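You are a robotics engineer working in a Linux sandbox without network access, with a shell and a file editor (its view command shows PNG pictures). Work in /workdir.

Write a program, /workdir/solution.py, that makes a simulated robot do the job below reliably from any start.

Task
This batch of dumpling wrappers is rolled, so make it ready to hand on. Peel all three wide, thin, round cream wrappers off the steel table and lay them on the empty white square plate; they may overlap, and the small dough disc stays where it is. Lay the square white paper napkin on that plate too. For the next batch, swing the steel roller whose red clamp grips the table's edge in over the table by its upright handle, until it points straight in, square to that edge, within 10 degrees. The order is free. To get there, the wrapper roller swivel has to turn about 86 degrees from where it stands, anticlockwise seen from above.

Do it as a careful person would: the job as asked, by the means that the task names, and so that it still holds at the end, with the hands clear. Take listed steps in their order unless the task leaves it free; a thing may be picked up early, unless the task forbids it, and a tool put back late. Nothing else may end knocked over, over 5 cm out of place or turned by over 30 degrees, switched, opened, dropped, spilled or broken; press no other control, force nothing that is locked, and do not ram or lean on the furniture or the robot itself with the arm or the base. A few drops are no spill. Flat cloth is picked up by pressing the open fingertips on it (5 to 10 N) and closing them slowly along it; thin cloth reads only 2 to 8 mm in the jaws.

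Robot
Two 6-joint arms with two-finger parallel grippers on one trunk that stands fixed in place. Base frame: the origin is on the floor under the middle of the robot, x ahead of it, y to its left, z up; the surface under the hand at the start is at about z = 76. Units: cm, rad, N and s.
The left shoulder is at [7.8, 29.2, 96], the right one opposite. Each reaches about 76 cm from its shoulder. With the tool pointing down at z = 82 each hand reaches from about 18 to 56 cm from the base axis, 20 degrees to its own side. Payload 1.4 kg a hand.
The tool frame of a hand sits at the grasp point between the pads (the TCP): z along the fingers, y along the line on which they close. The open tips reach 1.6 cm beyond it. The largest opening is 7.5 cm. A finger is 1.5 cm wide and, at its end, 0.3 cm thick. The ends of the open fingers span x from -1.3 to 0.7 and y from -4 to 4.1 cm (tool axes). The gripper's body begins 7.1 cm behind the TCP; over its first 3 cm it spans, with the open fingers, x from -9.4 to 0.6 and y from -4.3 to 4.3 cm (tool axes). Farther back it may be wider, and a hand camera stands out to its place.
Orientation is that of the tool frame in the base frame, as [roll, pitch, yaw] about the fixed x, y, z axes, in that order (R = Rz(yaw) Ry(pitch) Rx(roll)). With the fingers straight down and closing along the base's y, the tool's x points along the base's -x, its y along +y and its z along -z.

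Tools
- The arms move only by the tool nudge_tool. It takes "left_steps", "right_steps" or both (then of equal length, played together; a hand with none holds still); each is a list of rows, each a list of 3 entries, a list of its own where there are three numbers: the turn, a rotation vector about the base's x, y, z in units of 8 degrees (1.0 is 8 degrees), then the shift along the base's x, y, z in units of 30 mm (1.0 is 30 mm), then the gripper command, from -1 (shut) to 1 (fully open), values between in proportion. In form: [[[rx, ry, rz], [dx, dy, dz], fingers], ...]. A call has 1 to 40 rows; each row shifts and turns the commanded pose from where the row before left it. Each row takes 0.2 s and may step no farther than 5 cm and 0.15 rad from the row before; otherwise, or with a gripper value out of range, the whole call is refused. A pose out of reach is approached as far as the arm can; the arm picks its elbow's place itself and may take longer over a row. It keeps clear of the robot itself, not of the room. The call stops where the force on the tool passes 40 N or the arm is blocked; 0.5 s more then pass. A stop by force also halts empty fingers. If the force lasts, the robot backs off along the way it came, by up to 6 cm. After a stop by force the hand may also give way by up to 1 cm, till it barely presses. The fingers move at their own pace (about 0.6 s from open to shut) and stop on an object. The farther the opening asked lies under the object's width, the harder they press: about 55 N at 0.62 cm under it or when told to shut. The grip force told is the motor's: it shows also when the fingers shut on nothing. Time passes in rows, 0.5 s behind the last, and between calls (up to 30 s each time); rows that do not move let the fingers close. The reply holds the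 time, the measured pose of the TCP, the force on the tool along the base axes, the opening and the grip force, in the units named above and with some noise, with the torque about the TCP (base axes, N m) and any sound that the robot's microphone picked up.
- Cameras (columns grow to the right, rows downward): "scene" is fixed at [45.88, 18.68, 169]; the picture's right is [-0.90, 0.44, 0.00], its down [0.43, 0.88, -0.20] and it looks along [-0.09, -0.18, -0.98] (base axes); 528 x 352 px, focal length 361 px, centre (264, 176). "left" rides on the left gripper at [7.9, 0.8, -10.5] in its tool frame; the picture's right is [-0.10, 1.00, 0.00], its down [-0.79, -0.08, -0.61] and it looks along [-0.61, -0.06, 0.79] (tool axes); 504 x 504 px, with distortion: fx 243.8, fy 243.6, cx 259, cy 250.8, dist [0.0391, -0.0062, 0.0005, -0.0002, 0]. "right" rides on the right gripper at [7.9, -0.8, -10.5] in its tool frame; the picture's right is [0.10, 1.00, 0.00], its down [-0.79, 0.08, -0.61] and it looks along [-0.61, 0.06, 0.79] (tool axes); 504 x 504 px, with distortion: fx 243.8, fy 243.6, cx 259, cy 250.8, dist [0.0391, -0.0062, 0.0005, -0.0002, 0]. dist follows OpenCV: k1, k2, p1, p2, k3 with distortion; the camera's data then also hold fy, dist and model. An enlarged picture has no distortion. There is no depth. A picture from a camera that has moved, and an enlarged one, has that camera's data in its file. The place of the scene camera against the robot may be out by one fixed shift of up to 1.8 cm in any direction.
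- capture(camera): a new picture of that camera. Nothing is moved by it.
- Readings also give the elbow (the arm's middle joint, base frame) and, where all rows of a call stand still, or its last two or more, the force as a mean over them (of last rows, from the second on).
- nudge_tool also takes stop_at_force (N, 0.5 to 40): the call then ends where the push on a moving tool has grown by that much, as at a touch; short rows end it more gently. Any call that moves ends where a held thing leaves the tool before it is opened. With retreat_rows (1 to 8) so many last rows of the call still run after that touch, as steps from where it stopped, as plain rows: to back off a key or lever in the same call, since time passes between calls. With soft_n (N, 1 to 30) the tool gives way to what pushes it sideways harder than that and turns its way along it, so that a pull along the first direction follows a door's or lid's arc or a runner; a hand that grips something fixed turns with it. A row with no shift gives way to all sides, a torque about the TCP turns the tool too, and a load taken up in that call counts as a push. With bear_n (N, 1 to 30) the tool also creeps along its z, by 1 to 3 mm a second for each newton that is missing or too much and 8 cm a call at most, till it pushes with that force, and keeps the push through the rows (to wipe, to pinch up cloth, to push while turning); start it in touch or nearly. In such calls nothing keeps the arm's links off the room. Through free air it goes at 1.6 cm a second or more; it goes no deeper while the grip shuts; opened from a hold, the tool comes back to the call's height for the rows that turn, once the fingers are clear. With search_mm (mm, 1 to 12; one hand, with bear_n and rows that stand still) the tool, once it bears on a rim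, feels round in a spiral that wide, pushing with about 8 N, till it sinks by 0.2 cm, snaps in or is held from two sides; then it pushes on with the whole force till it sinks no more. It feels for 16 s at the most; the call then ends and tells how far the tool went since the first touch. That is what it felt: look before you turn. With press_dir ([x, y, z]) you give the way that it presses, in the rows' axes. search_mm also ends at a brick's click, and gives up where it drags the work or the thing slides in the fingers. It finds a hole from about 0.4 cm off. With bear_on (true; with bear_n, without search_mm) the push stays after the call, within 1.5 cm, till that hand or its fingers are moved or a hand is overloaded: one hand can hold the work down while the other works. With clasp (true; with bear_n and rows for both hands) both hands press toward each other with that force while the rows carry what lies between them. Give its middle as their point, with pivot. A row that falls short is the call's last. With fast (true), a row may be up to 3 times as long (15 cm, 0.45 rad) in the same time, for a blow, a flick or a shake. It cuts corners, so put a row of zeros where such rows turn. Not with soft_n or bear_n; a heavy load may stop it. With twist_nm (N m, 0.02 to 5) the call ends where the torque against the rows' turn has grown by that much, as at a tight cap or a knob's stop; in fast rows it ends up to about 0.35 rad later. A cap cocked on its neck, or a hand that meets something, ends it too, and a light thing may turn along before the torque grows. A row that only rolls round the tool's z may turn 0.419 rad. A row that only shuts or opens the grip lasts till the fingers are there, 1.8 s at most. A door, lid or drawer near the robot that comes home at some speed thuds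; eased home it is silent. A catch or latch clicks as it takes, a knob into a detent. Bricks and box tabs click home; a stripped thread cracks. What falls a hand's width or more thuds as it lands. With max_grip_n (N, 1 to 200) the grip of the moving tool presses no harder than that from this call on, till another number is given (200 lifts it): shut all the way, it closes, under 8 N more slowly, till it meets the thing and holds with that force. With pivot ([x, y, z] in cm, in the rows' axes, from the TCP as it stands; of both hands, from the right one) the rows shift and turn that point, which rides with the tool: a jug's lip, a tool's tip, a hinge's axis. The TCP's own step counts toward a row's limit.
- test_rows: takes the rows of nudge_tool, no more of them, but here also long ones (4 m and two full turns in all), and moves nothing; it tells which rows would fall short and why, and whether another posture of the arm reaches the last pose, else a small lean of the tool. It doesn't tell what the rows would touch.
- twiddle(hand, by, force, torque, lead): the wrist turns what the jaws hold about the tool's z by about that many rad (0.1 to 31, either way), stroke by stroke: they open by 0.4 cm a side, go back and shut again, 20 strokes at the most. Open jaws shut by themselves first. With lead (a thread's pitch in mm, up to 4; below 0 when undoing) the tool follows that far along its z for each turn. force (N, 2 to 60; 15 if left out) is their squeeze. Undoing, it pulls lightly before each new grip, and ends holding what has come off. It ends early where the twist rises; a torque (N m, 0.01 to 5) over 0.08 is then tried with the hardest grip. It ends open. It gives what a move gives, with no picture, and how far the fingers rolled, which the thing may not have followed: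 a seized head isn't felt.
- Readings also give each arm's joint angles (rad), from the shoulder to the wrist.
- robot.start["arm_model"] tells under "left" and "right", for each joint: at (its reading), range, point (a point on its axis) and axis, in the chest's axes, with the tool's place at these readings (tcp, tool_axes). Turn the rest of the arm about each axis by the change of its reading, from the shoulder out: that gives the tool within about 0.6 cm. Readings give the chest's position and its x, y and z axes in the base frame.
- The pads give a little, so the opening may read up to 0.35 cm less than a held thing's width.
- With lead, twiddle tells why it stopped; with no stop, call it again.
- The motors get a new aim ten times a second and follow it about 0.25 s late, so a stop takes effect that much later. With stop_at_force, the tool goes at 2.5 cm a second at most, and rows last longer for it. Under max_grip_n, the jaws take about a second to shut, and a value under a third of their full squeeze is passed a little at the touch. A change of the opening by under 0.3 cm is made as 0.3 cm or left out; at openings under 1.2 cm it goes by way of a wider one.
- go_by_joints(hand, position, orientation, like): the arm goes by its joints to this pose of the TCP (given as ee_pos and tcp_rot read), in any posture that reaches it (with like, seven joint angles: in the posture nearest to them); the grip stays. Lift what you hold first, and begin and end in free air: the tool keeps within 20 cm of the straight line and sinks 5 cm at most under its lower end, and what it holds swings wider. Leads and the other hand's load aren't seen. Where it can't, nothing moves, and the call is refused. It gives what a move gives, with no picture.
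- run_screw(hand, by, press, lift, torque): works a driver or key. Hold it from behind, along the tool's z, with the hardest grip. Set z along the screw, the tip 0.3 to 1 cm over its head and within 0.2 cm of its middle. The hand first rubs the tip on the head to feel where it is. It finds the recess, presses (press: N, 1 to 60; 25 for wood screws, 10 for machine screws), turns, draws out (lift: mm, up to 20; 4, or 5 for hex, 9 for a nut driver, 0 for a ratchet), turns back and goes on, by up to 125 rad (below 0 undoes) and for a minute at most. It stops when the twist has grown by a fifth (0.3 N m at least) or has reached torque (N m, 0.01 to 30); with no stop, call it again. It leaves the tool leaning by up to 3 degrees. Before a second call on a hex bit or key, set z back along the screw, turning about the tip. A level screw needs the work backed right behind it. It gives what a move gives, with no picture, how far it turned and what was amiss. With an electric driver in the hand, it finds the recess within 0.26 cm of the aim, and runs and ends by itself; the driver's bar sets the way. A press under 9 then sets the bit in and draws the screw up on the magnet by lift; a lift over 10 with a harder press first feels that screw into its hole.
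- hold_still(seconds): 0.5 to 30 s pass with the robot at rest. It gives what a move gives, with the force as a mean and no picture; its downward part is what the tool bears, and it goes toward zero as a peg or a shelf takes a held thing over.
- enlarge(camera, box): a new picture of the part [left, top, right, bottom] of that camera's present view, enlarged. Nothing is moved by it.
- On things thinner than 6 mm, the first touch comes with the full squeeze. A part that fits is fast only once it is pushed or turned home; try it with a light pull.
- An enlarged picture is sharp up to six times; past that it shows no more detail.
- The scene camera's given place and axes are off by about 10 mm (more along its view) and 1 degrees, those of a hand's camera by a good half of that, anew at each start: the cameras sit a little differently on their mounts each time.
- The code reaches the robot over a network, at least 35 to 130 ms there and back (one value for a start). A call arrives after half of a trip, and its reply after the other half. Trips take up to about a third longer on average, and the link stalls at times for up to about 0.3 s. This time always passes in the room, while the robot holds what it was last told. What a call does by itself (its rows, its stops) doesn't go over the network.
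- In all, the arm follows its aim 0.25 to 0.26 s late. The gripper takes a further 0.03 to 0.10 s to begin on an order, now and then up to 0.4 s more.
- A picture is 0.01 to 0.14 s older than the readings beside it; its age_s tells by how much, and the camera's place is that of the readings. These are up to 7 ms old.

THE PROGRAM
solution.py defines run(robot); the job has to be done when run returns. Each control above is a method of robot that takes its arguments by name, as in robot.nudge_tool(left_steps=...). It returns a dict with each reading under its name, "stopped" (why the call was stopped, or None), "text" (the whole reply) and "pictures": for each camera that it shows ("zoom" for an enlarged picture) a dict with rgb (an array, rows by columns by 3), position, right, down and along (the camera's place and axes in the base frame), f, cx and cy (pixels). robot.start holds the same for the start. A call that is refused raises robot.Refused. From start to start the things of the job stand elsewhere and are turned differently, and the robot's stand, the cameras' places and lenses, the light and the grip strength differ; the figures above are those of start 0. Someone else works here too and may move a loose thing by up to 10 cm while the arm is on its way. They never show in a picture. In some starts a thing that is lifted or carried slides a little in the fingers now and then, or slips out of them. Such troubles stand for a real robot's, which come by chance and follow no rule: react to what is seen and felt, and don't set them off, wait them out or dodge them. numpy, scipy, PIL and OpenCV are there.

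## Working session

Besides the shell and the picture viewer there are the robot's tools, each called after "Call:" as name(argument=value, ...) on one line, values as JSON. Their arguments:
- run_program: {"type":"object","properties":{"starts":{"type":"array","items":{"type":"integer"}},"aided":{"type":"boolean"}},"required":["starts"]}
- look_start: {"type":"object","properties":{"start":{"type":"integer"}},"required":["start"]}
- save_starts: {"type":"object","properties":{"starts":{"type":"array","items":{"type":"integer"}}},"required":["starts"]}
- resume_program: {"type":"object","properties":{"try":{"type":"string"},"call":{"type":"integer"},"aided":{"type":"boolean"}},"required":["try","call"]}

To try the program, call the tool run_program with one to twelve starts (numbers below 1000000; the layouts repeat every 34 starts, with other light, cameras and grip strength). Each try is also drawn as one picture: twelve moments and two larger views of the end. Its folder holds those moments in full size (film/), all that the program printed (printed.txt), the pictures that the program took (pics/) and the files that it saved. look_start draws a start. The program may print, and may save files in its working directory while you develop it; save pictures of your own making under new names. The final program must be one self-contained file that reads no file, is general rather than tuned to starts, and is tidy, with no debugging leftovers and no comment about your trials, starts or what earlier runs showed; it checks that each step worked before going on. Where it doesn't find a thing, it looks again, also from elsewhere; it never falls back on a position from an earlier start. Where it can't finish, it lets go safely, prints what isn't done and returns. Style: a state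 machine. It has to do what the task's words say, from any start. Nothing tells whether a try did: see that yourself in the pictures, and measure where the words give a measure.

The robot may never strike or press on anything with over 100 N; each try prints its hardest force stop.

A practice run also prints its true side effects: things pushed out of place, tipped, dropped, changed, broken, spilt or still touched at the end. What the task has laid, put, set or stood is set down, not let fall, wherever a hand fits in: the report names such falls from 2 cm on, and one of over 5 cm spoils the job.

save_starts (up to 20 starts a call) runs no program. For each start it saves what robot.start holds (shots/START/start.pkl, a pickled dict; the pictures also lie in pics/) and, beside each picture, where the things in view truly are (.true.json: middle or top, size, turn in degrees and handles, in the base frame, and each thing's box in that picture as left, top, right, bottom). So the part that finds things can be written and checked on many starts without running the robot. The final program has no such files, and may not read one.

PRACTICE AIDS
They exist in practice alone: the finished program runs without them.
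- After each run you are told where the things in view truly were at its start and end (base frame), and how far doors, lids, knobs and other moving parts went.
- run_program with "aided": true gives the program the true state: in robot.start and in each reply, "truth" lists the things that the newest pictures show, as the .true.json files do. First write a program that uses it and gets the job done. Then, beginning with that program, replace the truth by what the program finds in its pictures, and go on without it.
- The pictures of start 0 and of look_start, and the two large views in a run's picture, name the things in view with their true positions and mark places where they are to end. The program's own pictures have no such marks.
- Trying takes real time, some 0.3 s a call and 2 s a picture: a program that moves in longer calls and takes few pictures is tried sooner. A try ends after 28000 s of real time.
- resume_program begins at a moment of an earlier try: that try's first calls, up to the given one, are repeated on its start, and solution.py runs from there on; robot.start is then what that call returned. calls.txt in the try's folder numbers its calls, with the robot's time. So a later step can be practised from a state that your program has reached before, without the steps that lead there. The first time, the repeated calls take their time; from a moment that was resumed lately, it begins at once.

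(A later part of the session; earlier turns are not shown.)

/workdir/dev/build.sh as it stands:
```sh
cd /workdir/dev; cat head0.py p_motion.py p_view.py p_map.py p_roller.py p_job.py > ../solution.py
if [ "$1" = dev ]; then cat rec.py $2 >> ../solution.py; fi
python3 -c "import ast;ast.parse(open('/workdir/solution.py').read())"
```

```bash
cd /workdir; sh dev/build.sh; wc -l solution.py; sed -n 1,420p solution.py
```

```text
1399 solution.py
"""Lays three dumpling wrappers and a napkin on the plate, and swings the roller in over the table.

The hand cameras first survey the table, and their views calibrate the arms. A state machine (`Job`)
then takes one thing at a time: it looks, acts, and looks again to check. Units: cm, rad, N.
"""
import itertools
from collections import Counter
from dataclasses import dataclass, replace

import cv2
import numpy as np
from scipy import ndimage, signal
from scipy.optimize import least_squares
from scipy.spatial.distance import cdist
from scipy.spatial.transform import Rotation

DEG = np.pi / 180
UP = np.array([0.0, 0.0, 1.0])
TABLE = 76.0
CLEAR = TABLE + 20        # at this height the hand passes over everything

MAX_OPENING = 7.5
TOUCH = TABLE + 1.65      # height of the TCP with the fingertips on a sheet
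HELD = 0.03               # shut jaws that read more than this have a sheet between them,
WELL_HELD = 0.1           # with more than this, a fold of it,
TOO_THICK = 1.2           # and with more than this, something else
FINGERTIPS = np.array([[0.53, -3.95, 1.6], [0.53, 3.95, 1.6]])  # of the open hand, in the tool frame

WRAPPER_THICKNESS = 0.13
PLATE_FLOOR = 0.9         # over the table
PIVOT = (2.8, 0.8)        # the roller's swivel from its clamp: in over the table, and to the left
ROLLER_LENGTH = 27.2      # from the swivel to the handle
CAP_PLACE = (0.5, 0.4)    # the handle's top from its middle: along the roller, and to the left
HANDLE_GRIP = TABLE + 7
HANDLE_TOP = TABLE + 11.5


# ---------------------------------------------------------------- geometry

def unit(angle):
    """The level unit vector of a heading."""
    return np.array([np.cos(angle), np.sin(angle), 0.0])


def ahead_and_left(steps, heading):
    return steps[0] * unit(heading) + steps[1] * unit(heading + np.pi / 2)


def bearing(vector):
    return float(np.arctan2(vector[1], vector[0]))


def wrapped(angle):
    return (angle + np.pi) % (2 * np.pi) - np.pi


def at_height(point, z):
    return np.array([point[0], point[1], z], float)


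def apart(a, b):
    """The level distance of two points."""
    return float(np.hypot(a[0] - b[0], a[1] - b[1]))


def turn_matrix(vector):
    return Rotation.from_rotvec(vector).as_matrix()


def turn_between(before, after):
    return Rotation.from_matrix(after @ before.T).as_rotvec()


@dataclass
class Pose:
    """A tool that leans out by `tilt` along `heading`, its fingertips `roll` off level."""
    point: np.ndarray
    heading: float
    tilt: float
    roll: float = 0.0

    @property
    def axes(self):
        c, s = np.cos(self.heading), np.sin(self.heading)
        ct, st = np.cos(self.tilt), np.sin(self.tilt)
        level = np.array([[-ct * c, -s, st * c], [-ct * s, c, st * s], [-st, 0, -ct]])
        return turn_matrix(self.roll * unit(self.heading)) @ level

    def moved(self, shift):
        return replace(self, point=self.point + shift)

    def at(self, z):
        return replace(self, point=at_height(self.point, z))

    def back(self, distance):
        return self.moved(-distance * unit(self.heading))


# ---------------------------------------------------------------- arms

class Chain:
    """The kinematics of one arm."""
    JOINTS = [0, 1, 3, 4, 5, 6]
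    COMPLIANCE = 1 / np.array([80.0, 80.0, 80.0, 20.0, 10.0, 10.0])  # rad per N m
    LEAST_BEND = 0.5  # a straighter elbow has its rows cut short

    def __init__(self, start, side):
        model = start["arm_model"][side]
        chest, origin = np.array(start["chest axes"]).T, np.array(start["chest position"])
        self.rest = np.array(model["at"])[self.JOINTS]
        self.limits = np.array(model["range"])[self.JOINTS] + [0.07, -0.07]
        self.limits[2, 0] = self.LEAST_BEND
        self.points = np.array(model["point"])[self.JOINTS] @ chest.T + origin
        axes = np.array(model["axis"])[self.JOINTS] @ chest.T
        self.axes = axes / np.linalg.norm(axes, axis=1)[:, None]
        self.tcp = chest @ np.array(model["tcp"]) + origin
        self.tool = Rotation.from_matrix(chest @ np.array(model["tool_axes"]).T).as_matrix()

    def forward(self, angles):
        """The tool's place, its axes and the Jacobian (cm, rad)."""
        turn, shift, axes, points = np.eye(3), np.zeros(3), [], []
        steps = turn_matrix(self.axes * (angles - self.rest)[:, None])
        for axis, point, step in zip(self.axes, self.points, steps):
            axes.append(turn @ axis)
            points.append(turn @ point + shift)
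            shift, turn = shift + turn @ (point - step @ point), turn @ step
        tcp, axes = turn @ self.tcp + shift, np.array(axes)
        return tcp, turn @ self.tool, np.vstack([np.cross(axes, tcp - points).T, axes.T])

    def solve(self, point, axes, offsets):
        """The readings of joints that are `offsets` out at this tool pose; None if out of reach."""
        weight = np.array([1, 1, 1, 20, 20, 20])
        angles = self.rest.copy()
        for _ in range(40):
            tcp, tool, jacobian = self.forward(angles + offsets)
            error = weight * np.r_[point - tcp, turn_between(tool, axes)]
            if np.linalg.norm(error) < 0.03:
                return angles
            jacobian = weight[:, None] * jacobian
            step = jacobian.T @ np.linalg.solve(jacobian @ jacobian.T + np.eye(6), error)
            before = angles
            angles = np.clip(angles + step * min(1, 0.4 / np.abs(step).max()), *self.limits.T)
            if np.abs(angles - before).max() < 1e-4:
                break
        return None

    def give(self, angles, force):
        """How far the soft joints yield to a push from below at the TCP."""
        return self.COMPLIANCE * self.forward(angles)[2][2] / 100 * force


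class Errors:
    """How an arm and its camera truly stand against their readings."""
    SPREAD = np.r_[np.array([1.0, 1.2, 1.5, 3.5, 2.5, 2.5]) * DEG, [2.0] * 3, [0.5 * DEG] * 3, 0.35, 0.35, 0.7]

    def __init__(self, values=np.zeros(15)):
        self.values = values
        self.joints, self.shift, self.camera_turn, self.camera_shift = np.split(values, [6, 9, 12])


class Blocked(Exception):
    """A move could not be made to its end."""


class Arm:
    """One arm, moved by true tool poses."""
    EASY_BEND = 0.85      # the tool rather leans out than straighten the elbow beyond this,
    EASY_TILT = 36 * DEG  # but only so far

    def __init__(self, robot, side):
        self.robot, self.side = robot, side
        self.outward = 1 if side == "left" else -1
        self.chain = Chain(robot.start, side)
        self.shoulder = self.chain.points[0]
        self.errors = Errors()
        self.level_roll = 0.0
        self.cast = 0.06  # how yellow a wrapper looks to its camera
        self.reading = robot.start
        self.opening = self.width
        self.aim = self.angles
        self.emptied = False  # whether what the fingers last shut on has slipped out

    def read(self, name):
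        return np.array(self.reading[f"{self.side}_{name}"], float)

    @property
    def width(self):
        return float(self.read("grip_width"))

    @property
    def pinching(self):
        return self.opening == 0 and HELD < self.width < TOO_THICK and not self.emptied

    @property
    def angles(self):
        return self.read("joint angles")[Chain.JOINTS]

    def true_tool(self, angles, errors):
        point, axes, _ = self.chain.forward(angles + errors.joints)
        return point + errors.shift, axes

    @property
    def pose(self):
        point, axes = self.true_tool(self.angles, self.errors)
        heading = wrapped(bearing(axes[:, 1]) - np.pi / 2)
        tilt = np.arctan2(axes[:, 2] @ unit(heading), -axes[2, 2])
        return Pose(point, heading, float(tilt), float(np.arcsin(axes[2, 1])))

    def heading_to(self, point):
        return bearing(np.asarray(point)[:2] - self.shoulder[:2])

    def span_to(self, point):
        return apart(point, self.shoulder)

    def out(self, heading, span, z, tilt):
        """The pose that stands `span` from the shoulder along `heading`."""
        return Pose(at_height(self.shoulder + span * unit(heading), z), heading, tilt)

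    def over(self, point, z):
        """The upright pose over a point."""
        return Pose(at_height(point, z), self.heading_to(point), 2 * DEG, self.level_roll)

    def solve(self, pose):
        return self.chain.solve(pose.point - self.errors.shift, pose.axes, self.errors.joints)

    def cramped(self, pose):
        """Whether the hand would come too near its own shoulder."""
        return self.span_to(pose.back(0.4 * max(pose.tilt / DEG, 0)).point) < 19

    def slanted(self, pose, tilt):
        """`pose`, leaning out by `tilt` or by as much of it as leaves the hand room."""
        while tilt > pose.tilt and self.cramped(replace(pose, tilt=tilt).back(1)):
            tilt -= 2 * DEG
        return replace(pose, tilt=max(tilt, pose.tilt))

    def stretches_to(self, pose):
        angles = self.solve(pose)
        return angles is not None and (angles[2] > self.EASY_BEND or pose.tilt >= self.EASY_TILT)

    def reaches(self, pose):
        return not self.cramped(pose) and self.stretches_to(pose)

    def leaning(self, pose, most=50 * DEG):
        """`pose`, leaning out as little farther as its reach needs; None past the tilt `most`."""
        low, high = pose.tilt, most
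        if self.stretches_to(pose):
            return None if self.cramped(pose) else pose
        if not self.stretches_to(replace(pose, tilt=high)):
            return None
        while high - low > 1 * DEG:
            middle = (low + high) / 2
            low, high = (low, middle) if self.stretches_to(replace(pose, tilt=middle)) else (middle, high)
        return replace(pose, tilt=high)

    def drawn_in(self, pose):
        """`pose`, or the nearest one toward or away from the shoulder that is in reach."""
        inward = -unit(self.heading_to(pose.point)) * (-1 if self.cramped(pose) else 1)
        for distance in np.arange(0, 40, 0.5):
            if self.reaches(pose.moved(distance * inward)):
                return pose.moved(distance * inward)
        raise Blocked("out of reach")

    def nearest(self, pose):
        """A pose in reach that is much like `pose`."""
        return self.leaning(pose, pose.tilt + 10 * DEG) or self.drawn_in(replace(pose, tilt=max(pose.tilt, 8 * DEG)))

    def toward(self, pose, most):
        """`pose` leaning out by `most` at most, or else as near to its point as the arm gets."""
        return self.leaning(pose, most) or self.drawn_in(pose if self.cramped(pose) else replace(pose, tilt=most))

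    def facing(self, point, distance, steps=(0, 0), most=28 * DEG):
        """A pose that points at a place on the table from `distance`, then shifted by `steps` ahead and left."""
        pose = self.over(point, TOUCH)
        pose = replace(pose, tilt=self.toward(pose, most).tilt)
        return self.nearest(pose.moved(ahead_and_left(steps, pose.heading) - distance * pose.axes[:, 2]))

    def command(self, pose, press):
        """The joint angles to aim at for the tool to stand at `pose`, bearing down with `press` N."""
        angles = self.solve(pose)
        if angles is None:
            raise Blocked("out of reach")
        return np.clip(angles - self.chain.give(angles, press), *(self.chain.limits + [-0.04, 0.04]).T)

    def send(self, rows, **options):
        for first in range(0, len(rows), 40):
            try:
                self.reading = self.robot.nudge_tool(**{f"{self.side}_steps": rows[first:first + 40]}, **options)
                trouble = self.reading["stopped"] or ("out of reach" in self.reading["text"] and "out of reach")
            except self.robot.Refused as refusal:
                trouble = str(refusal)
            if trouble:
                self.aim = self.angles
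                self.emptied |= "left the tool" in trouble
                raise Blocked(trouble)

    def row(self, opening, turn=np.zeros(3), shift=np.zeros(3)):
        return [(turn / (8 * DEG)).tolist(), (shift / 3).tolist(), float(np.clip(2 * opening / MAX_OPENING - 1, -1, 1))]

    def follow(self, poses, opening=None, step=2.5, dwell=0, press=0.0):
        """Runs through `poses` in rows of about `step` cm, then stands for `dwell` rows.

        An elbow that is nearly straight is moved slowly, or the hand would stray from its readings.
        """
        commands = [self.command(pose, press) for pose in poses]
        self.opening = self.opening if opening is None else opening
        point, axes, _ = self.chain.forward(self.aim)
        rows = []
        for angles in commands:
            end, end_axes, _ = self.chain.forward(angles)
            count = max(np.linalg.norm(end - point) / step, np.linalg.norm(turn_between(axes, end_axes)) / 0.1,
                        20 * abs(angles[2] - self.aim[2]) / (angles[2] * self.aim[2]), 1)
            for between in np.linspace(self.aim, angles, int(np.ceil(count)) + 1)[1:]:
                end, end_axes, _ = self.chain.forward(between)
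                rows.append(self.row(self.opening, turn_between(axes, end_axes), end - point))
                point, axes = end, end_axes
            self.aim = angles
        self.send(rows + [self.row(self.opening)] * dwell)

    def on_aim(self):
        """In free air: whether the tool is where it was sent. If not, it starts afresh from there."""
        (point, axes, _), (aimed, aimed_axes, _) = self.chain.forward(self.angles), self.chain.forward(self.aim)
        if np.linalg.norm(point - aimed) < 1.8 and np.linalg.norm(turn_between(axes, aimed_axes)) < 4 * DEG:
            return True
        self.aim = self.angles
        return False

    def swing_path(self, goal):
        """Poses that lead round the shoulder to `goal`, leaning out where they must."""
        start = self.pose
        ends = [np.array([self.heading_to(p.point), self.span_to(p.point), p.point[2], p.tilt,
                          wrapped(p.heading - self.heading_to(p.point))]) for p in (start, goal)]
        count = int(np.ceil(max(np.linalg.norm(goal.point - start.point) / 5,
                                np.linalg.norm(turn_between(start.axes, goal.axes)) / 0.18, 1)))
        path = []
        for share in np.arange(1, count) / count:
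            heading, span, z, tilt, aside = ends[0] + share * (ends[1] - ends[0])
            path.append(self.nearest(replace(self.out(heading, span, z, tilt), heading=heading + aside)))
        return path + [goal]

    def travel(self, goal, opening=None, step=3.0):
        """Swings to `goal` through free air."""
        for _ in range(2):
            self.follow(self.swing_path(goal), opening, step, dwell=2)
            if self.on_aim():
                return
        raise Blocked("the hand did not arrive")

    def fly(self, goal):
        """Goes to `goal` with the hand open; where the way is long, over all that stands on the table."""
        if apart(self.pose.point, goal.point) > 24:
            self.rise(CLEAR)
            if goal.point[2] < CLEAR:
                self.travel(self.nearest(goal.at(CLEAR)), MAX_OPENING)
        self.travel(goal, MAX_OPENING)

    def rise(self, z, step=2.0):
        """Goes straight up to `z`, and in toward the shoulder where that is out of reach."""
        pose = replace(self.pose, roll=self.level_roll)
        if pose.point[2] < z - 0.5:
            heights = np.linspace(pose.point[2], z, int((z - pose.point[2]) / 2) + 2)[1:]
            self.follow([self.drawn_in(pose.at(height)) for height in heights], step=step)
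            self.on_aim()

    def park(self):
        """Leaves the table to the other arm."""
        rest = self.nearest(self.out(self.outward * 40 * DEG, 25, 100, 8 * DEG))
        if np.linalg.norm(self.pose.point - rest.point) > 3:
            self.rise(CLEAR)
            self.travel(rest, MAX_OPENING)

    def ease_fingers(self, opening, step=0.5):
        """Opens or closes the fingers slowly, with the arm at rest."""
        count = max(1, int(abs(opening - self.opening) / step))
        openings = np.linspace(self.opening, opening, count + 1)[1:]
        self.opening = opening
        self.send([self.row(each) for each in openings])

    def shut(self, force):
        """Shuts the fingers with this force at most."""
        self.opening, self.emptied = 0.0, False
        self.send([self.row(0.0)] * 3, max_grip_n=force)

    def close_on_fold(self):
        """Closes the fingers slowly, then hard. A thick fold stops them early and needs a second squeeze."""
        self.ease_fingers(1.5, 0.35)
        self.shut(200)
        if self.pinching and self.read("grasp_force") < 30:
            self.ease_fingers(self.width + 0.1)
            self.shut(200)

    def find_level(self, pose, press, step):
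        """Rocks the pressed fingertips from one to the other; the torque changes sides where both bear alike.

        What is under the left one lies `step` cm lower. Gives the pose that leans a little on the higher side.
        """
        felt, slope = [], step / self.opening
        middle = pose.roll - slope
        self.follow([replace(pose, roll=middle + 4 * DEG)], press=press)
        for roll in middle + np.arange(3, -6, -1.2) * DEG:
            self.follow([replace(pose, roll=roll)], press=press, dwell=1)
            felt.append((self.pose.roll, self.read("moment") @ unit(pose.heading)))
            rolls, torques = np.array(felt).T
            if roll < middle - 2.5 * DEG and np.ptp(torques) > 0.15:
                break
        weights = np.clip(np.diff(torques), 0, None) ** 2
        if np.ptp(torques) > 0.15 and weights.sum() > 0:
            self.level_roll = float(np.average((rolls[1:] + rolls[:-1]) / 2, weights=weights)) + slope
        pose = replace(pose, roll=self.level_roll - slope / 2)
        self.follow([replace(pose, roll=pose.roll + sway * DEG) for sway in (1.5, 1.5, -0.7, 0)], press=press)
        return pose


# ---------------------------------------------------------------- cameras

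def smooth(image, sigma):
    return cv2.GaussianBlur(image, (0, 0), sigma)


class View:
    """A picture, and where its camera truly stood."""
```

```bash
cd /workdir; sed -n 420,905p solution.py
```

```text
    """A picture, and where its camera truly stood."""
    # What the hand hides of its camera's picture.
    OPEN_HAND = [(0, 504), (0, 350), (170, 205), (205, 205), (208, 330), (305, 330), (305, 203), (345, 203),
                 (504, 350), (504, 504)]
    FULL_HAND = [(0, 504), (90, 380), (215, 230), (215, 140), (300, 140), (300, 230), (425, 380), (504, 504)]

    def __init__(self, picture, arm):
        self.arm, self.angles = arm, arm.angles
        self.rgb = smooth(np.asarray(picture["rgb"], np.float32), 0.7)
        self.lens = np.array([[picture["f"], 0, picture["cx"]],
                              [0, picture.get("fy", picture["f"]), picture["cy"]], [0, 0, 1]])
        self.distortion = np.array(picture.get("dist", np.zeros(5)), float)
        self.free = np.zeros(self.rgb.shape[:2], np.uint8)
        self.free[3:-3, 3:-3] = 1
        cv2.fillPoly(self.free, [np.array(self.OPEN_HAND if arm.width > 4 else self.FULL_HAND)], 0)
        point, tool, _ = arm.chain.forward(self.angles)
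        axes = Rotation.from_matrix(np.array([picture["right"], picture["down"], picture["along"]]).T)
        self.mount = tool.T @ (picture["position"] - point), tool.T @ axes.as_matrix()
        self.position, self.axes = self.stand(arm.errors)

    def seat(self, errors):
        """The camera's place and axes in the tool frame."""
        place, axes = self.mount
        return place + axes @ errors.camera_shift, axes @ turn_matrix(errors.camera_turn)

    def stand(self, errors):
        """The camera's place and axes in the base frame."""
        point, tool = self.arm.true_tool(self.angles, errors)
        place, axes = self.seat(errors)
        return point + tool @ place, tool @ axes

    def pixels(self, points):
        local = (np.asarray(points, float) - self.position) @ self.axes
        depth = np.maximum(local[..., 2], 1.0)
        x, y = local[..., 0] / depth, local[..., 1] / depth
        k1, k2, p1, p2, k3 = self.distortion
        r2 = x * x + y * y
        gain = 1 + r2 * (k1 + r2 * (k2 + r2 * k3))
        bent = np.stack([x * gain + 2 * p1 * x * y + p2 * (r2 + 2 * x * x),
                         y * gain + p1 * (r2 + 2 * y * y) + 2 * p2 * x * y], -1)
        in_front = (local[..., 2] > 1) & (r2 < 2.6)
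        return np.where(in_front[..., None], bent * np.diag(self.lens)[:2] + self.lens[:2, 2], -99.0)

    def rays(self, pixels):
        """Unit vectors in the camera's own axes."""
        flat = cv2.undistortPoints(np.asarray(pixels, float).reshape(-1, 1, 2), self.lens, self.distortion)[:, 0]
        rays = np.c_[flat, np.ones(len(flat))]
        return rays / np.linalg.norm(rays, axis=1)[:, None]

    def sample(self, points):
        """The colours at an array of points, and how many pixels a cm there has; none where unseen."""
        u, v = np.moveaxis(self.pixels(points).astype(np.float32), -1, 0)
        colours = cv2.remap(self.rgb, u, v, cv2.INTER_CUBIC, borderMode=cv2.BORDER_REPLICATE)
        toward = self.position - points
        detail = self.lens[0, 0] * toward[..., 2] / (toward ** 2).sum(-1)
        return np.clip(colours, 0, 255), detail * cv2.remap(self.free, u, v, cv2.INTER_NEAREST)


def landing(position, rays, z):
    """Where rays from a position meet a level plane."""
    return position + rays * ((z - position[2]) / np.minimum(rays[..., 2:], -0.05))


def tones(rgb):
    """Brightness, yellowness and greenness, on a scale that exposure only shifts."""
    r, g, b = np.moveaxis(np.log(rgb + 25), -1, 0)
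    return np.stack([(r + g + b) / 3, (r + g) / 2 - b, g - (r + b) / 2], -1)


class Grid:
    """A part of a level plane, seen from above, with `scale` cells to the cm."""

    def __init__(self, centre, half, z, scale):
        self.origin, self.z, self.scale = np.array(centre[:2], float) - half, z, scale
        x, y = np.meshgrid(*(np.arange(low, 2 * middle - low, 1 / scale)
                             for low, middle in zip(self.origin, centre)), indexing="ij")
        self.points = np.stack([x, y, np.full_like(x, z)], -1)

    def read(self, layer, points):
        cells = (np.asarray(points)[..., :2] - self.origin) * self.scale
        return ndimage.map_coordinates(layer, [cells[..., 0], cells[..., 1]], order=1)


# ---------------------------------------------------------------- calibration

def table_marks(view):
    """Spots of the table's pattern: their places and their descriptors."""
    height = view.position[2] - TABLE
    grid = Grid(view.position + 0.6 * height * unit(bearing(view.axes[:, 2])), min(36, 1.2 * height), TABLE, 6)
    colours, detail = view.sample(grid.points)
    bright = tones(colours)[..., 0]
    pattern = smooth(bright, 1.0) - smooth(bright, 9)
    pattern /= np.sqrt(smooth(pattern ** 2, 12)) + 0.012
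    image = np.clip(128 + 45 * pattern, 0, 255).astype(np.uint8)
    mask = cv2.erode((detail > 2.5).astype(np.uint8), np.ones((13, 13)))
    sift = cv2.SIFT_create(1200, contrastThreshold=0.02)
    spots = {spot.pt: cv2.KeyPoint(*spot.pt, max(spot.size, 5), 0) for spot in sift.detect(image, mask)}
    if len(spots) < 10:
        return None
    spots, descriptors = sift.compute(image, list(spots.values()))
    places = grid.origin + np.array([spot.pt[::-1] for spot in spots]) / grid.scale
    return np.c_[places, np.full(len(places), TABLE)], descriptors


def common_marks(first, second):
    """The places of the spots that two views share, in each of them."""
    (places, ours), (other_places, theirs) = first, second
    unlike = cdist(ours, theirs)
    unlike[cdist(places, other_places) > 10] = 1e4
    partner, ranked = unlike.argmin(1), np.sort(unlike, 1)
    sure = ranked[:, 0] < np.minimum(0.8 * ranked[:, 1], 300)
    sure &= unlike.argmin(0)[partner] == np.arange(len(partner))
    if sure.sum() < 8:
        return None
    here, there = places[sure], other_places[partner[sure]]
    plane, agree = cv2.findHomography(here[:, :2].copy(), there[:, :2].copy(), cv2.RANSAC, 0.3)
    if plane is None or agree.sum() < 8:
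        return None
    chosen = np.flatnonzero(agree)
    chosen = chosen[::len(chosen) // 40 + 1]
    return here[chosen], there[chosen]


def fingertip_pixels(views):
    """The tips of the open fingers, which alone stay dark through all views; None if unclear."""
    bright = np.sort([view.rgb.mean(-1) for view in views], 0)[-2]
    tips = []
    for left in (160, 295):
        patch = bright[195:265, left:left + 55]
        level = (np.percentile(patch[:12], 10) + np.percentile(patch[-25:], 5)) / 2
        labels, _ = ndimage.label(patch < level)
        finger = np.bincount(labels[-1], minlength=2)[1:].argmax() + 1
        rows, columns = np.nonzero(labels == finger)
        if len(rows) < 150 or rows.min() < 3:
            return None
        tips.append([left + columns[rows <= rows.min() + 1].mean(), 195 + rows.min()])
    return np.array(tips)


class Link:
    """Spots of the table's or the floor's pattern that two views both show."""

    def __init__(self, views, places):
        self.ends = [(view, view.rays(view.pixels(each))) for view, each in zip(views, places)]
        stands = {view: (view.position, view.axes) for view in views}
        self.z = min((TABLE + 0.05, 0.0), key=lambda z: np.std(self.offsets(stands, z)) + 0.02 * (z == 0))

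    def offsets(self, stands, z):
        """By what angles the rays of each view miss the spots as the other view places them."""
        out = []
        for (source, rays), (target, seen) in (self.ends, self.ends[::-1]):
            points = landing(stands[source][0], rays @ stands[source][1].T, z)
            expected = (points - stands[target][0]) @ stands[target][1]
            out.append(expected / np.linalg.norm(expected, axis=1)[:, None] - seen)
        return np.ravel(out)

    def misfit(self, stands, tolerance):
        """The offsets, weighted so that a false link has little say."""
        offsets = self.offsets(stands, self.z)
        excess = np.mean(offsets ** 2) / tolerance ** 2 + 1e-9
        return offsets * np.sqrt(np.log1p(excess) / excess * 24 / len(offsets)) / 0.005


def calibrate(arms, views):
    """Finds the errors of arms and cameras under which all views agree with each other."""
    marks = {view: found for view in views if (found := table_marks(view))}
    links = [Link(pair, places) for pair in itertools.combinations(marks, 2)
             if (places := common_marks(marks[pair[0]], marks[pair[1]]))]
    tips = {}
    for arm in arms:
        own = [view for view in views if view.arm is arm]
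        if len(own) > 3 and (pixels := fingertip_pixels(own)) is not None:
            tips[arm] = own[0], own[0].rays(pixels)
    spread = np.tile(Errors.SPREAD, len(arms))

    def misfit(values, tolerance):
        errors = dict(zip(arms, map(Errors, np.split(values, len(arms)))))
        stands = {view: view.stand(errors[view.arm]) for view in marks}
        out = [values / spread] + [link.misfit(stands, tolerance) for link in links]
        for arm, (view, seen) in tips.items():
            place, axes = view.seat(errors[arm])
            expected = (FINGERTIPS - place) @ axes
            out.append((expected / np.linalg.norm(expected, axis=1)[:, None] - seen).ravel() / 0.004)
        for arm in arms:
            out.append((arm.true_tool(arm.chain.rest, errors[arm])[0] - arm.chain.tcp) / 0.5)
        return np.concatenate(out)

    values = np.concatenate([arm.errors.values for arm in arms])
    for tolerance in (0.01, 0.003):
        values = least_squares(misfit, values, x_scale=spread, max_nfev=12, ftol=1e-3, args=(tolerance,)).x
    for arm, each in zip(arms, np.split(values, len(arms))):
        arm.errors = Errors(each)
    for view in views:
        view.position, view.axes = view.stand(view.arm.errors)


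# ---------------------------------------------------------------- finding things

@dataclass(frozen=True)
class Shape:
    """A level superellipse: 2 is the squareness of a circle."""
    name: str
    half: float
    squareness: float
    z: float
    slack: float  # how far a real outline may stray from it
    tint: float   # its yellowness against that of a wrapper

    def outline(self, turn, count):
        angles = np.arange(count) * 2 * np.pi / count
        sides = np.abs([np.cos(angles), np.sin(angles)]) ** self.squareness
        radii = self.half / sides.sum(0) ** (1 / self.squareness)
        return np.c_[np.cos(angles + turn), np.sin(angles + turn)] * radii[:, None]


WRAPPER = Shape("wrapper", 4.08, 2, TABLE + 0.1, 0.5, 0.0)
NAPKIN = Shape("napkin", 4.85, 14, TABLE + 0.1, 0.6, -0.085)
PLATE = Shape("plate", 9.4, 3.2, TABLE + 2, 0.7, -0.13)
CAP = Shape("top of the handle", 1.25, 2, HANDLE_TOP, 0.2, -0.1)


@dataclass
class Sighting:
    shape: Shape
    centre: np.ndarray
    turn: float
    seen: float     # the share of the outline that is in view
    edge: float     # how clear the outline is on the whole,
    weakest: float  # and in its worst stretch
    rough: float    # how much pattern lies inside
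    tint: float     # its yellowness,
    yellow: float   # and by how much that is above its surroundings'

    @property
    def score(self):
        return self.edge / 2 + self.weakest - 3 * self.rough

    @property
    def convincing(self):
        if self.shape is WRAPPER:
            return self.edge > 0.75 and self.yellow > 0.015 and self.seen > 0.7
        if self.shape is NAPKIN:
            return self.score > 0.03 and abs(self.tint - NAPKIN.tint) < 0.045 and self.seen > 0.7
        return self.edge > 0.58 and self.yellow < 0.04

    def covers(self, points, margin=0.0):
        """Whether points lie within the outline, grown by `margin`."""
        local = (np.asarray(points)[..., :2] - self.centre[:2]) @ turn_matrix(self.turn * UP)[:2, :2]
        return (np.abs(local / (self.shape.half + margin)) ** self.shape.squareness).sum(-1) < 1


def normals(outline):
    """The outward unit normals of a closed anticlockwise line, as complex numbers."""
    tangent = np.roll(outline, -1, 0) - np.roll(outline, 1, 0)
    normal = tangent[:, 1] - 1j * tangent[:, 0]
    return normal / np.abs(normal)


class Plan(Grid):
    """Views laid over each other on a level plane.

    `edges` is complex: its size (up to 1) tells how clear an edge is, and its phase is twice the
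    direction across it, since the shiny steel is lighter than a thing in one view and darker in the next.
    """

    def __init__(self, views, centre, half, z, scale=4):
        super().__init__(centre, half, z, scale)
        self.weight = np.full(self.points.shape[:2], 1e-9)
        self.edges, self.contrast = np.zeros_like(self.weight, complex), np.zeros_like(self.weight)
        self.tones = np.zeros_like(self.points)
        for view in views:
            self.add(view)
        self.edges /= self.weight
        self.contrast /= self.weight
        self.tones /= self.weight[..., None]
        self.seen = self.weight > 0.1
        self.tint = smooth(self.tones[..., 1], 1.0)

    def add(self, view):
        colours, detail = view.sample(self.points)
        exposed = (detail > 1.6) & (colours.min(-1) < 250)
        if exposed.sum() < 50:
            return
        shades = tones(colours) - [0, view.arm.cast, 0]
        along_x, along_y = np.gradient(smooth(shades, 1.2), 1 / self.scale, axis=(0, 1))
        slopes = along_x + 1j * along_y
        grain = np.maximum(np.percentile(np.abs(slopes[exposed]), 30, axis=0), [0.01, 0.004, 0.004])
        slopes *= [1, 1, 0.7] / grain
        power = (np.abs(slopes) ** 2).sum(-1)
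        trust = np.minimum(detail, 8) ** 2 * (detail > 1.6) * np.where(exposed, 1, 0.1)
        self.edges += trust * (slopes ** 2).sum(-1) / (power + 14)
        self.contrast += trust * np.sqrt(power)
        self.tones += trust[..., None] * shades
        self.weight += trust

    def within(self, centre, radius):
        return np.linalg.norm(self.points[..., :2] - centre[:2], axis=-1) < radius

    def match(self, outline):
        """For each cell, how well `outline` about it runs along edges."""
        reach = int(np.abs(outline).max() * self.scale) + 4
        kernel = np.zeros((2 * reach + 1,) * 2, complex)
        cells = np.round(outline * self.scale).astype(int) + reach
        np.add.at(kernel, tuple(cells.T), np.conj(normals(outline) ** 2) / len(outline))
        kernel = ndimage.gaussian_filter(kernel, 0.2 * self.scale)
        return signal.fftconvolve(self.edges, kernel[::-1, ::-1], "same").real

    def trace(self, outline, slack):
        """The smooth closed line within `slack` of `outline` that best follows edges, and their clearness."""
        normal, count = normals(outline), len(outline)
        offsets = np.arange(-slack, slack + 0.01, 0.1)
        points = outline[:, None] + np.c_[normal.real, normal.imag][:, None] * offsets[:, None]
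        clear = (self.read(self.edges, points) * np.conj(normal ** 2)[:, None]).real
        gain = clear * (1 + 0.1 * np.log1p(self.read(self.contrast, points))) - 0.1 * offsets ** 2
        bending = 6 * (offsets[:, None] - offsets) ** 2
        total, choices = np.zeros(len(offsets)), []
        for step in range(2 * count):
            choices.append((total - bending).argmax(1))
            total = (total - bending).max(1) + gain[step % count]
        path, choice = np.zeros(count, int), total.argmax()
        for step in range(2 * count - 1, count // 2 - 1, -1):
            path[step % count] = choice
            choice = choices[step][choice]
        return points[np.arange(count), path], clear[np.arange(count), path]

    def examine(self, shape, centre, turn):
        """What is to be seen of a shape at about this place; None if it is mostly out of view."""
        model = shape.outline(turn, 72)
        line, clear = self.trace(centre[:2] + model, shape.slack)
        seen = self.read(self.seen * 1.0, line) > 0.99
        inside = centre[:2] + model * np.linspace(0.1, 0.8, 8)[:, None, None]
        inside = inside[self.read(self.seen * 1.0, inside) > 0.99]
        if seen.mean() < 0.4 or len(inside) == 0:
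            return None
        normal = np.c_[normals(model).real, normals(model).imag]
        weights = np.sqrt(np.clip(clear, 0.02, None) * seen)
        rows = np.c_[normal, (normal * model).sum(1)] * weights[:, None]
        offsets = ((line - centre[:2] - model) * normal).sum(1) * weights
        shift = np.linalg.lstsq(np.vstack([rows, np.diag([0.2, 0.2, 3])]), np.r_[offsets, 0, 0, 0], rcond=None)[0][:2]
        edge = clear[seen].mean()
        stretches = ndimage.uniform_filter1d(np.where(seen, clear, edge), 14, mode="wrap")
        inner, outer = (self.read(self.tint, line + side * normal) for side in (-0.7, 0.7))
        return Sighting(shape, at_height(centre[:2] + shift, self.z), turn, seen.mean(), edge, stretches.min(),
                        np.abs(self.read(self.edges, inside)).mean(), np.median(self.read(self.tint, inside)),
                        np.median((inner - outer)[seen]))

    def find(self, shape, where):
        """The convincing sightings of a shape with their middles in the mask `where`, the best first."""
        turns = [0.0] if shape.squareness == 2 else np.arange(0, 90, 6) * DEG
        matches = np.array([self.match(shape.outline(turn, 240)) for turn in turns])
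        best = matches.max(0)
        peaks = (best == ndimage.maximum_filter(best, int(shape.half * self.scale))) & (best > 0.05) & where
        cells = np.argwhere(peaks)[np.argsort(-best[peaks])[:50]]
        sightings = [self.examine(shape, self.points[i, j], turns[matches[:, i, j].argmax()]) for i, j in cells]
        kept = []
        for each in sorted((each for each in sightings if each and each.convincing), key=lambda each: -each.score):
            if all(apart(each.centre, other.centre) > shape.half for other in kept):
                kept.append(each)
        return kept

    def area(self, mask):
        return mask.sum() / self.scale ** 2

    def depth_in(self, mask):
        """For each cell, how far it lies inside a mask."""
        return ndimage.distance_transform_edt(mask) / self.scale

    def broad(self, mask, half_width):
        """A mask without its thin parts."""
        core = self.depth_in(mask) > half_width
        return mask & (self.depth_in(~core) <= half_width) if core.any() else core

    def cream_patches(self, where):
        """The innermost points of the patches of wrapper dough, in whatever shape, within a mask."""
        seen = self.depth_in(self.seen) > 0.7
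        cream = seen & (self.tint > -0.025) & (self.tint < 0.06)
        labels, count = ndimage.label(self.broad(cream & where, 0.8))
        points = []
        for patch in (labels == label for label in range(1, count + 1)):
            around = seen & ~cream & (self.depth_in(~patch) < 2)
            if 8 < self.area(patch) < 130 and around.any() and \
                    np.median(self.tint[patch]) - np.median(self.tint[around]) > 0.03:
                points.append(self.points.reshape(-1, 3)[smooth(self.depth_in(patch), 3).argmax()])
        return points

    def sheets_on(self, plate):
        """The masks of wrapper and of napkin on the plate."""
        dish = (self.depth_in(self.seen) > 0.7) & plate.covers(self.points, -0.7)
        over = self.tint - np.percentile(self.tint[dish], 12) if dish.any() else self.tint
        return {WRAPPER: dish & (over > 0.095), NAPKIN: self.broad(dish & (over > 0.033) & (over < 0.085), 1.2)}

    def load_of(self, plate):
        """How many cm² of each kind of sheet show on the plate."""
        return {shape: self.area(mask) for shape, mask in self.sheets_on(plate).items()}

    def overhang(self, plate, shape):
        """A point of a sheet that lies over the plate's rim, where a fingertip can rest on it; or None."""
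        mask = self.sheets_on(plate)[shape]
        rim = mask & ~plate.covers(self.points, -1.3)
        slope = self.points[(self.depth_in(mask) > 0.6) & plate.covers(self.points, -2)]
        if self.area(rim) < 2.5 or len(slope) == 0:
            return None
        return slope[np.linalg.norm(slope - self.points[rim].mean(0), axis=1).argmin()]


def balance(arm, views, sightings):
    """Finds the colour cast of an arm's camera from things of known tint."""
    own = [view for view in views if view.arm is arm]
    patches = [(Plan(own, each.centre, 2.5, each.centre[2]), each.shape) for each in sightings]
    offsets = [np.median(patch.tint) - shape.tint for patch, shape in patches if patch.seen.all()]
    arm.cast += np.median(offsets) if offsets else 0.0


# ---------------------------------------------------------------- finding the roller

@dataclass
class Edge:
    """The table's near edge: the point of it that the roller's clamp grips, and the heading straight in."""
    point: np.ndarray
    inward: float

    @property
    def pivot(self):
        return at_height(self.point + ahead_and_left(PIVOT, self.inward), TABLE + 2)

    def depth(self, points):
        """How far in from the edge points lie."""
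        return (np.asarray(points)[..., :2] - self.point[:2]) @ unit(self.inward)[:2]

    def handle(self, heading):
        """Where the roller's handle is gripped when the roller points along `heading`."""
        return at_height(self.pivot + ROLLER_LENGTH * unit(heading), HANDLE_GRIP)


def best_strip(plan, point, headings, asides, along, across):
    """Of the strips that run past `point`, the one with the clearest edges along it.

    Gives that clearness, the strip's heading and its point beside `point`.
    """
    forward = np.exp(1j * headings)[:, None, None, None]
    spots = complex(*point[:2]) + forward * (along[:, None] + 1j * (asides[:, None, None] + across))
    edges = plan.read(plan.edges, np.stack([spots.real, spots.imag], -1))
    clearness = (edges * np.conj((1j * forward) ** 2)).real.mean((2, 3))
    i, j = np.unravel_index(clearness.argmax(), clearness.shape)
    return clearness[i, j], headings[i], point + asides[j] * unit(headings[i] + np.pi / 2)


def find_edge(plan):
    """The table's edge, as the long straight line under a red patch; or None."""
    red = plan.tones[..., 1] / 2 - plan.tones[..., 2]
    red = smooth(np.where(plan.weight > 10, red - np.median(red[plan.seen]), 0), 0.8 * plan.scale)
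    for _ in range(3):
        if red.max() < 0.08:
            break
        around = plan.within(plan.points[np.unravel_index(red.argmax(), red.shape)], 5)
        clamp = plan.points[around & (red > 0.6 * red.max())].mean(0)
        clearness, heading, point = best_strip(plan, clamp, np.arange(0, 180, 0.4) * DEG, np.arange(-3, 3, 0.2),
                                               np.arange(-40.0, 41), np.zeros(1))
        if clearness > 0.35:
            inward = heading + np.pi / 2
            return Edge(point, wrapped(inward if point @ unit(inward) > 0 else inward + np.pi))
        red[around] = 0
    return None


def find_roller(views, edge):
    """The roller's rough heading, from the strip of long edges that runs out from its swivel; or None."""
    plan = Plan(views, edge.pivot, 28, edge.pivot[2])
    clearness, heading, _ = best_strip(plan, edge.pivot, edge.inward + np.arange(-95, 95) * DEG, np.zeros(1),
                                       np.arange(6.0, 24), np.arange(-1.8, 1.9, 0.3))
    return heading if clearness > 0.35 else None


def find_handle(view, edge, heading):
    """The handle's middle near `heading`, from its top: a pale ring round a dark hole; or None."""
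    plan = Plan([view], edge.handle(heading), 9, CAP.z, 10)
    bright = smooth(plan.tones[..., 0], 1.2)
    ring = np.min([plan.read(bright, plan.points + 0.8 * unit(angle)) for angle in np.arange(0, 360, 30) * DEG], 0)
    rim = ndimage.maximum_filter(plan.match(CAP.outline(0, 120)), 3)
    on_arc = plan.within(edge.pivot, ROLLER_LENGTH + 3.5) & ~plan.within(edge.pivot, ROLLER_LENGTH - 2.5)
    score = np.clip(10 * (ring - bright), 0, 1) * rim * on_arc * plan.seen
    if score.max() < 0.15:
        return None
    top = plan.points[np.unravel_index(score.argmax(), score.shape)]
    return at_height(top - ahead_and_left(CAP_PLACE, bearing(top - edge.pivot)), HANDLE_GRIP)
```

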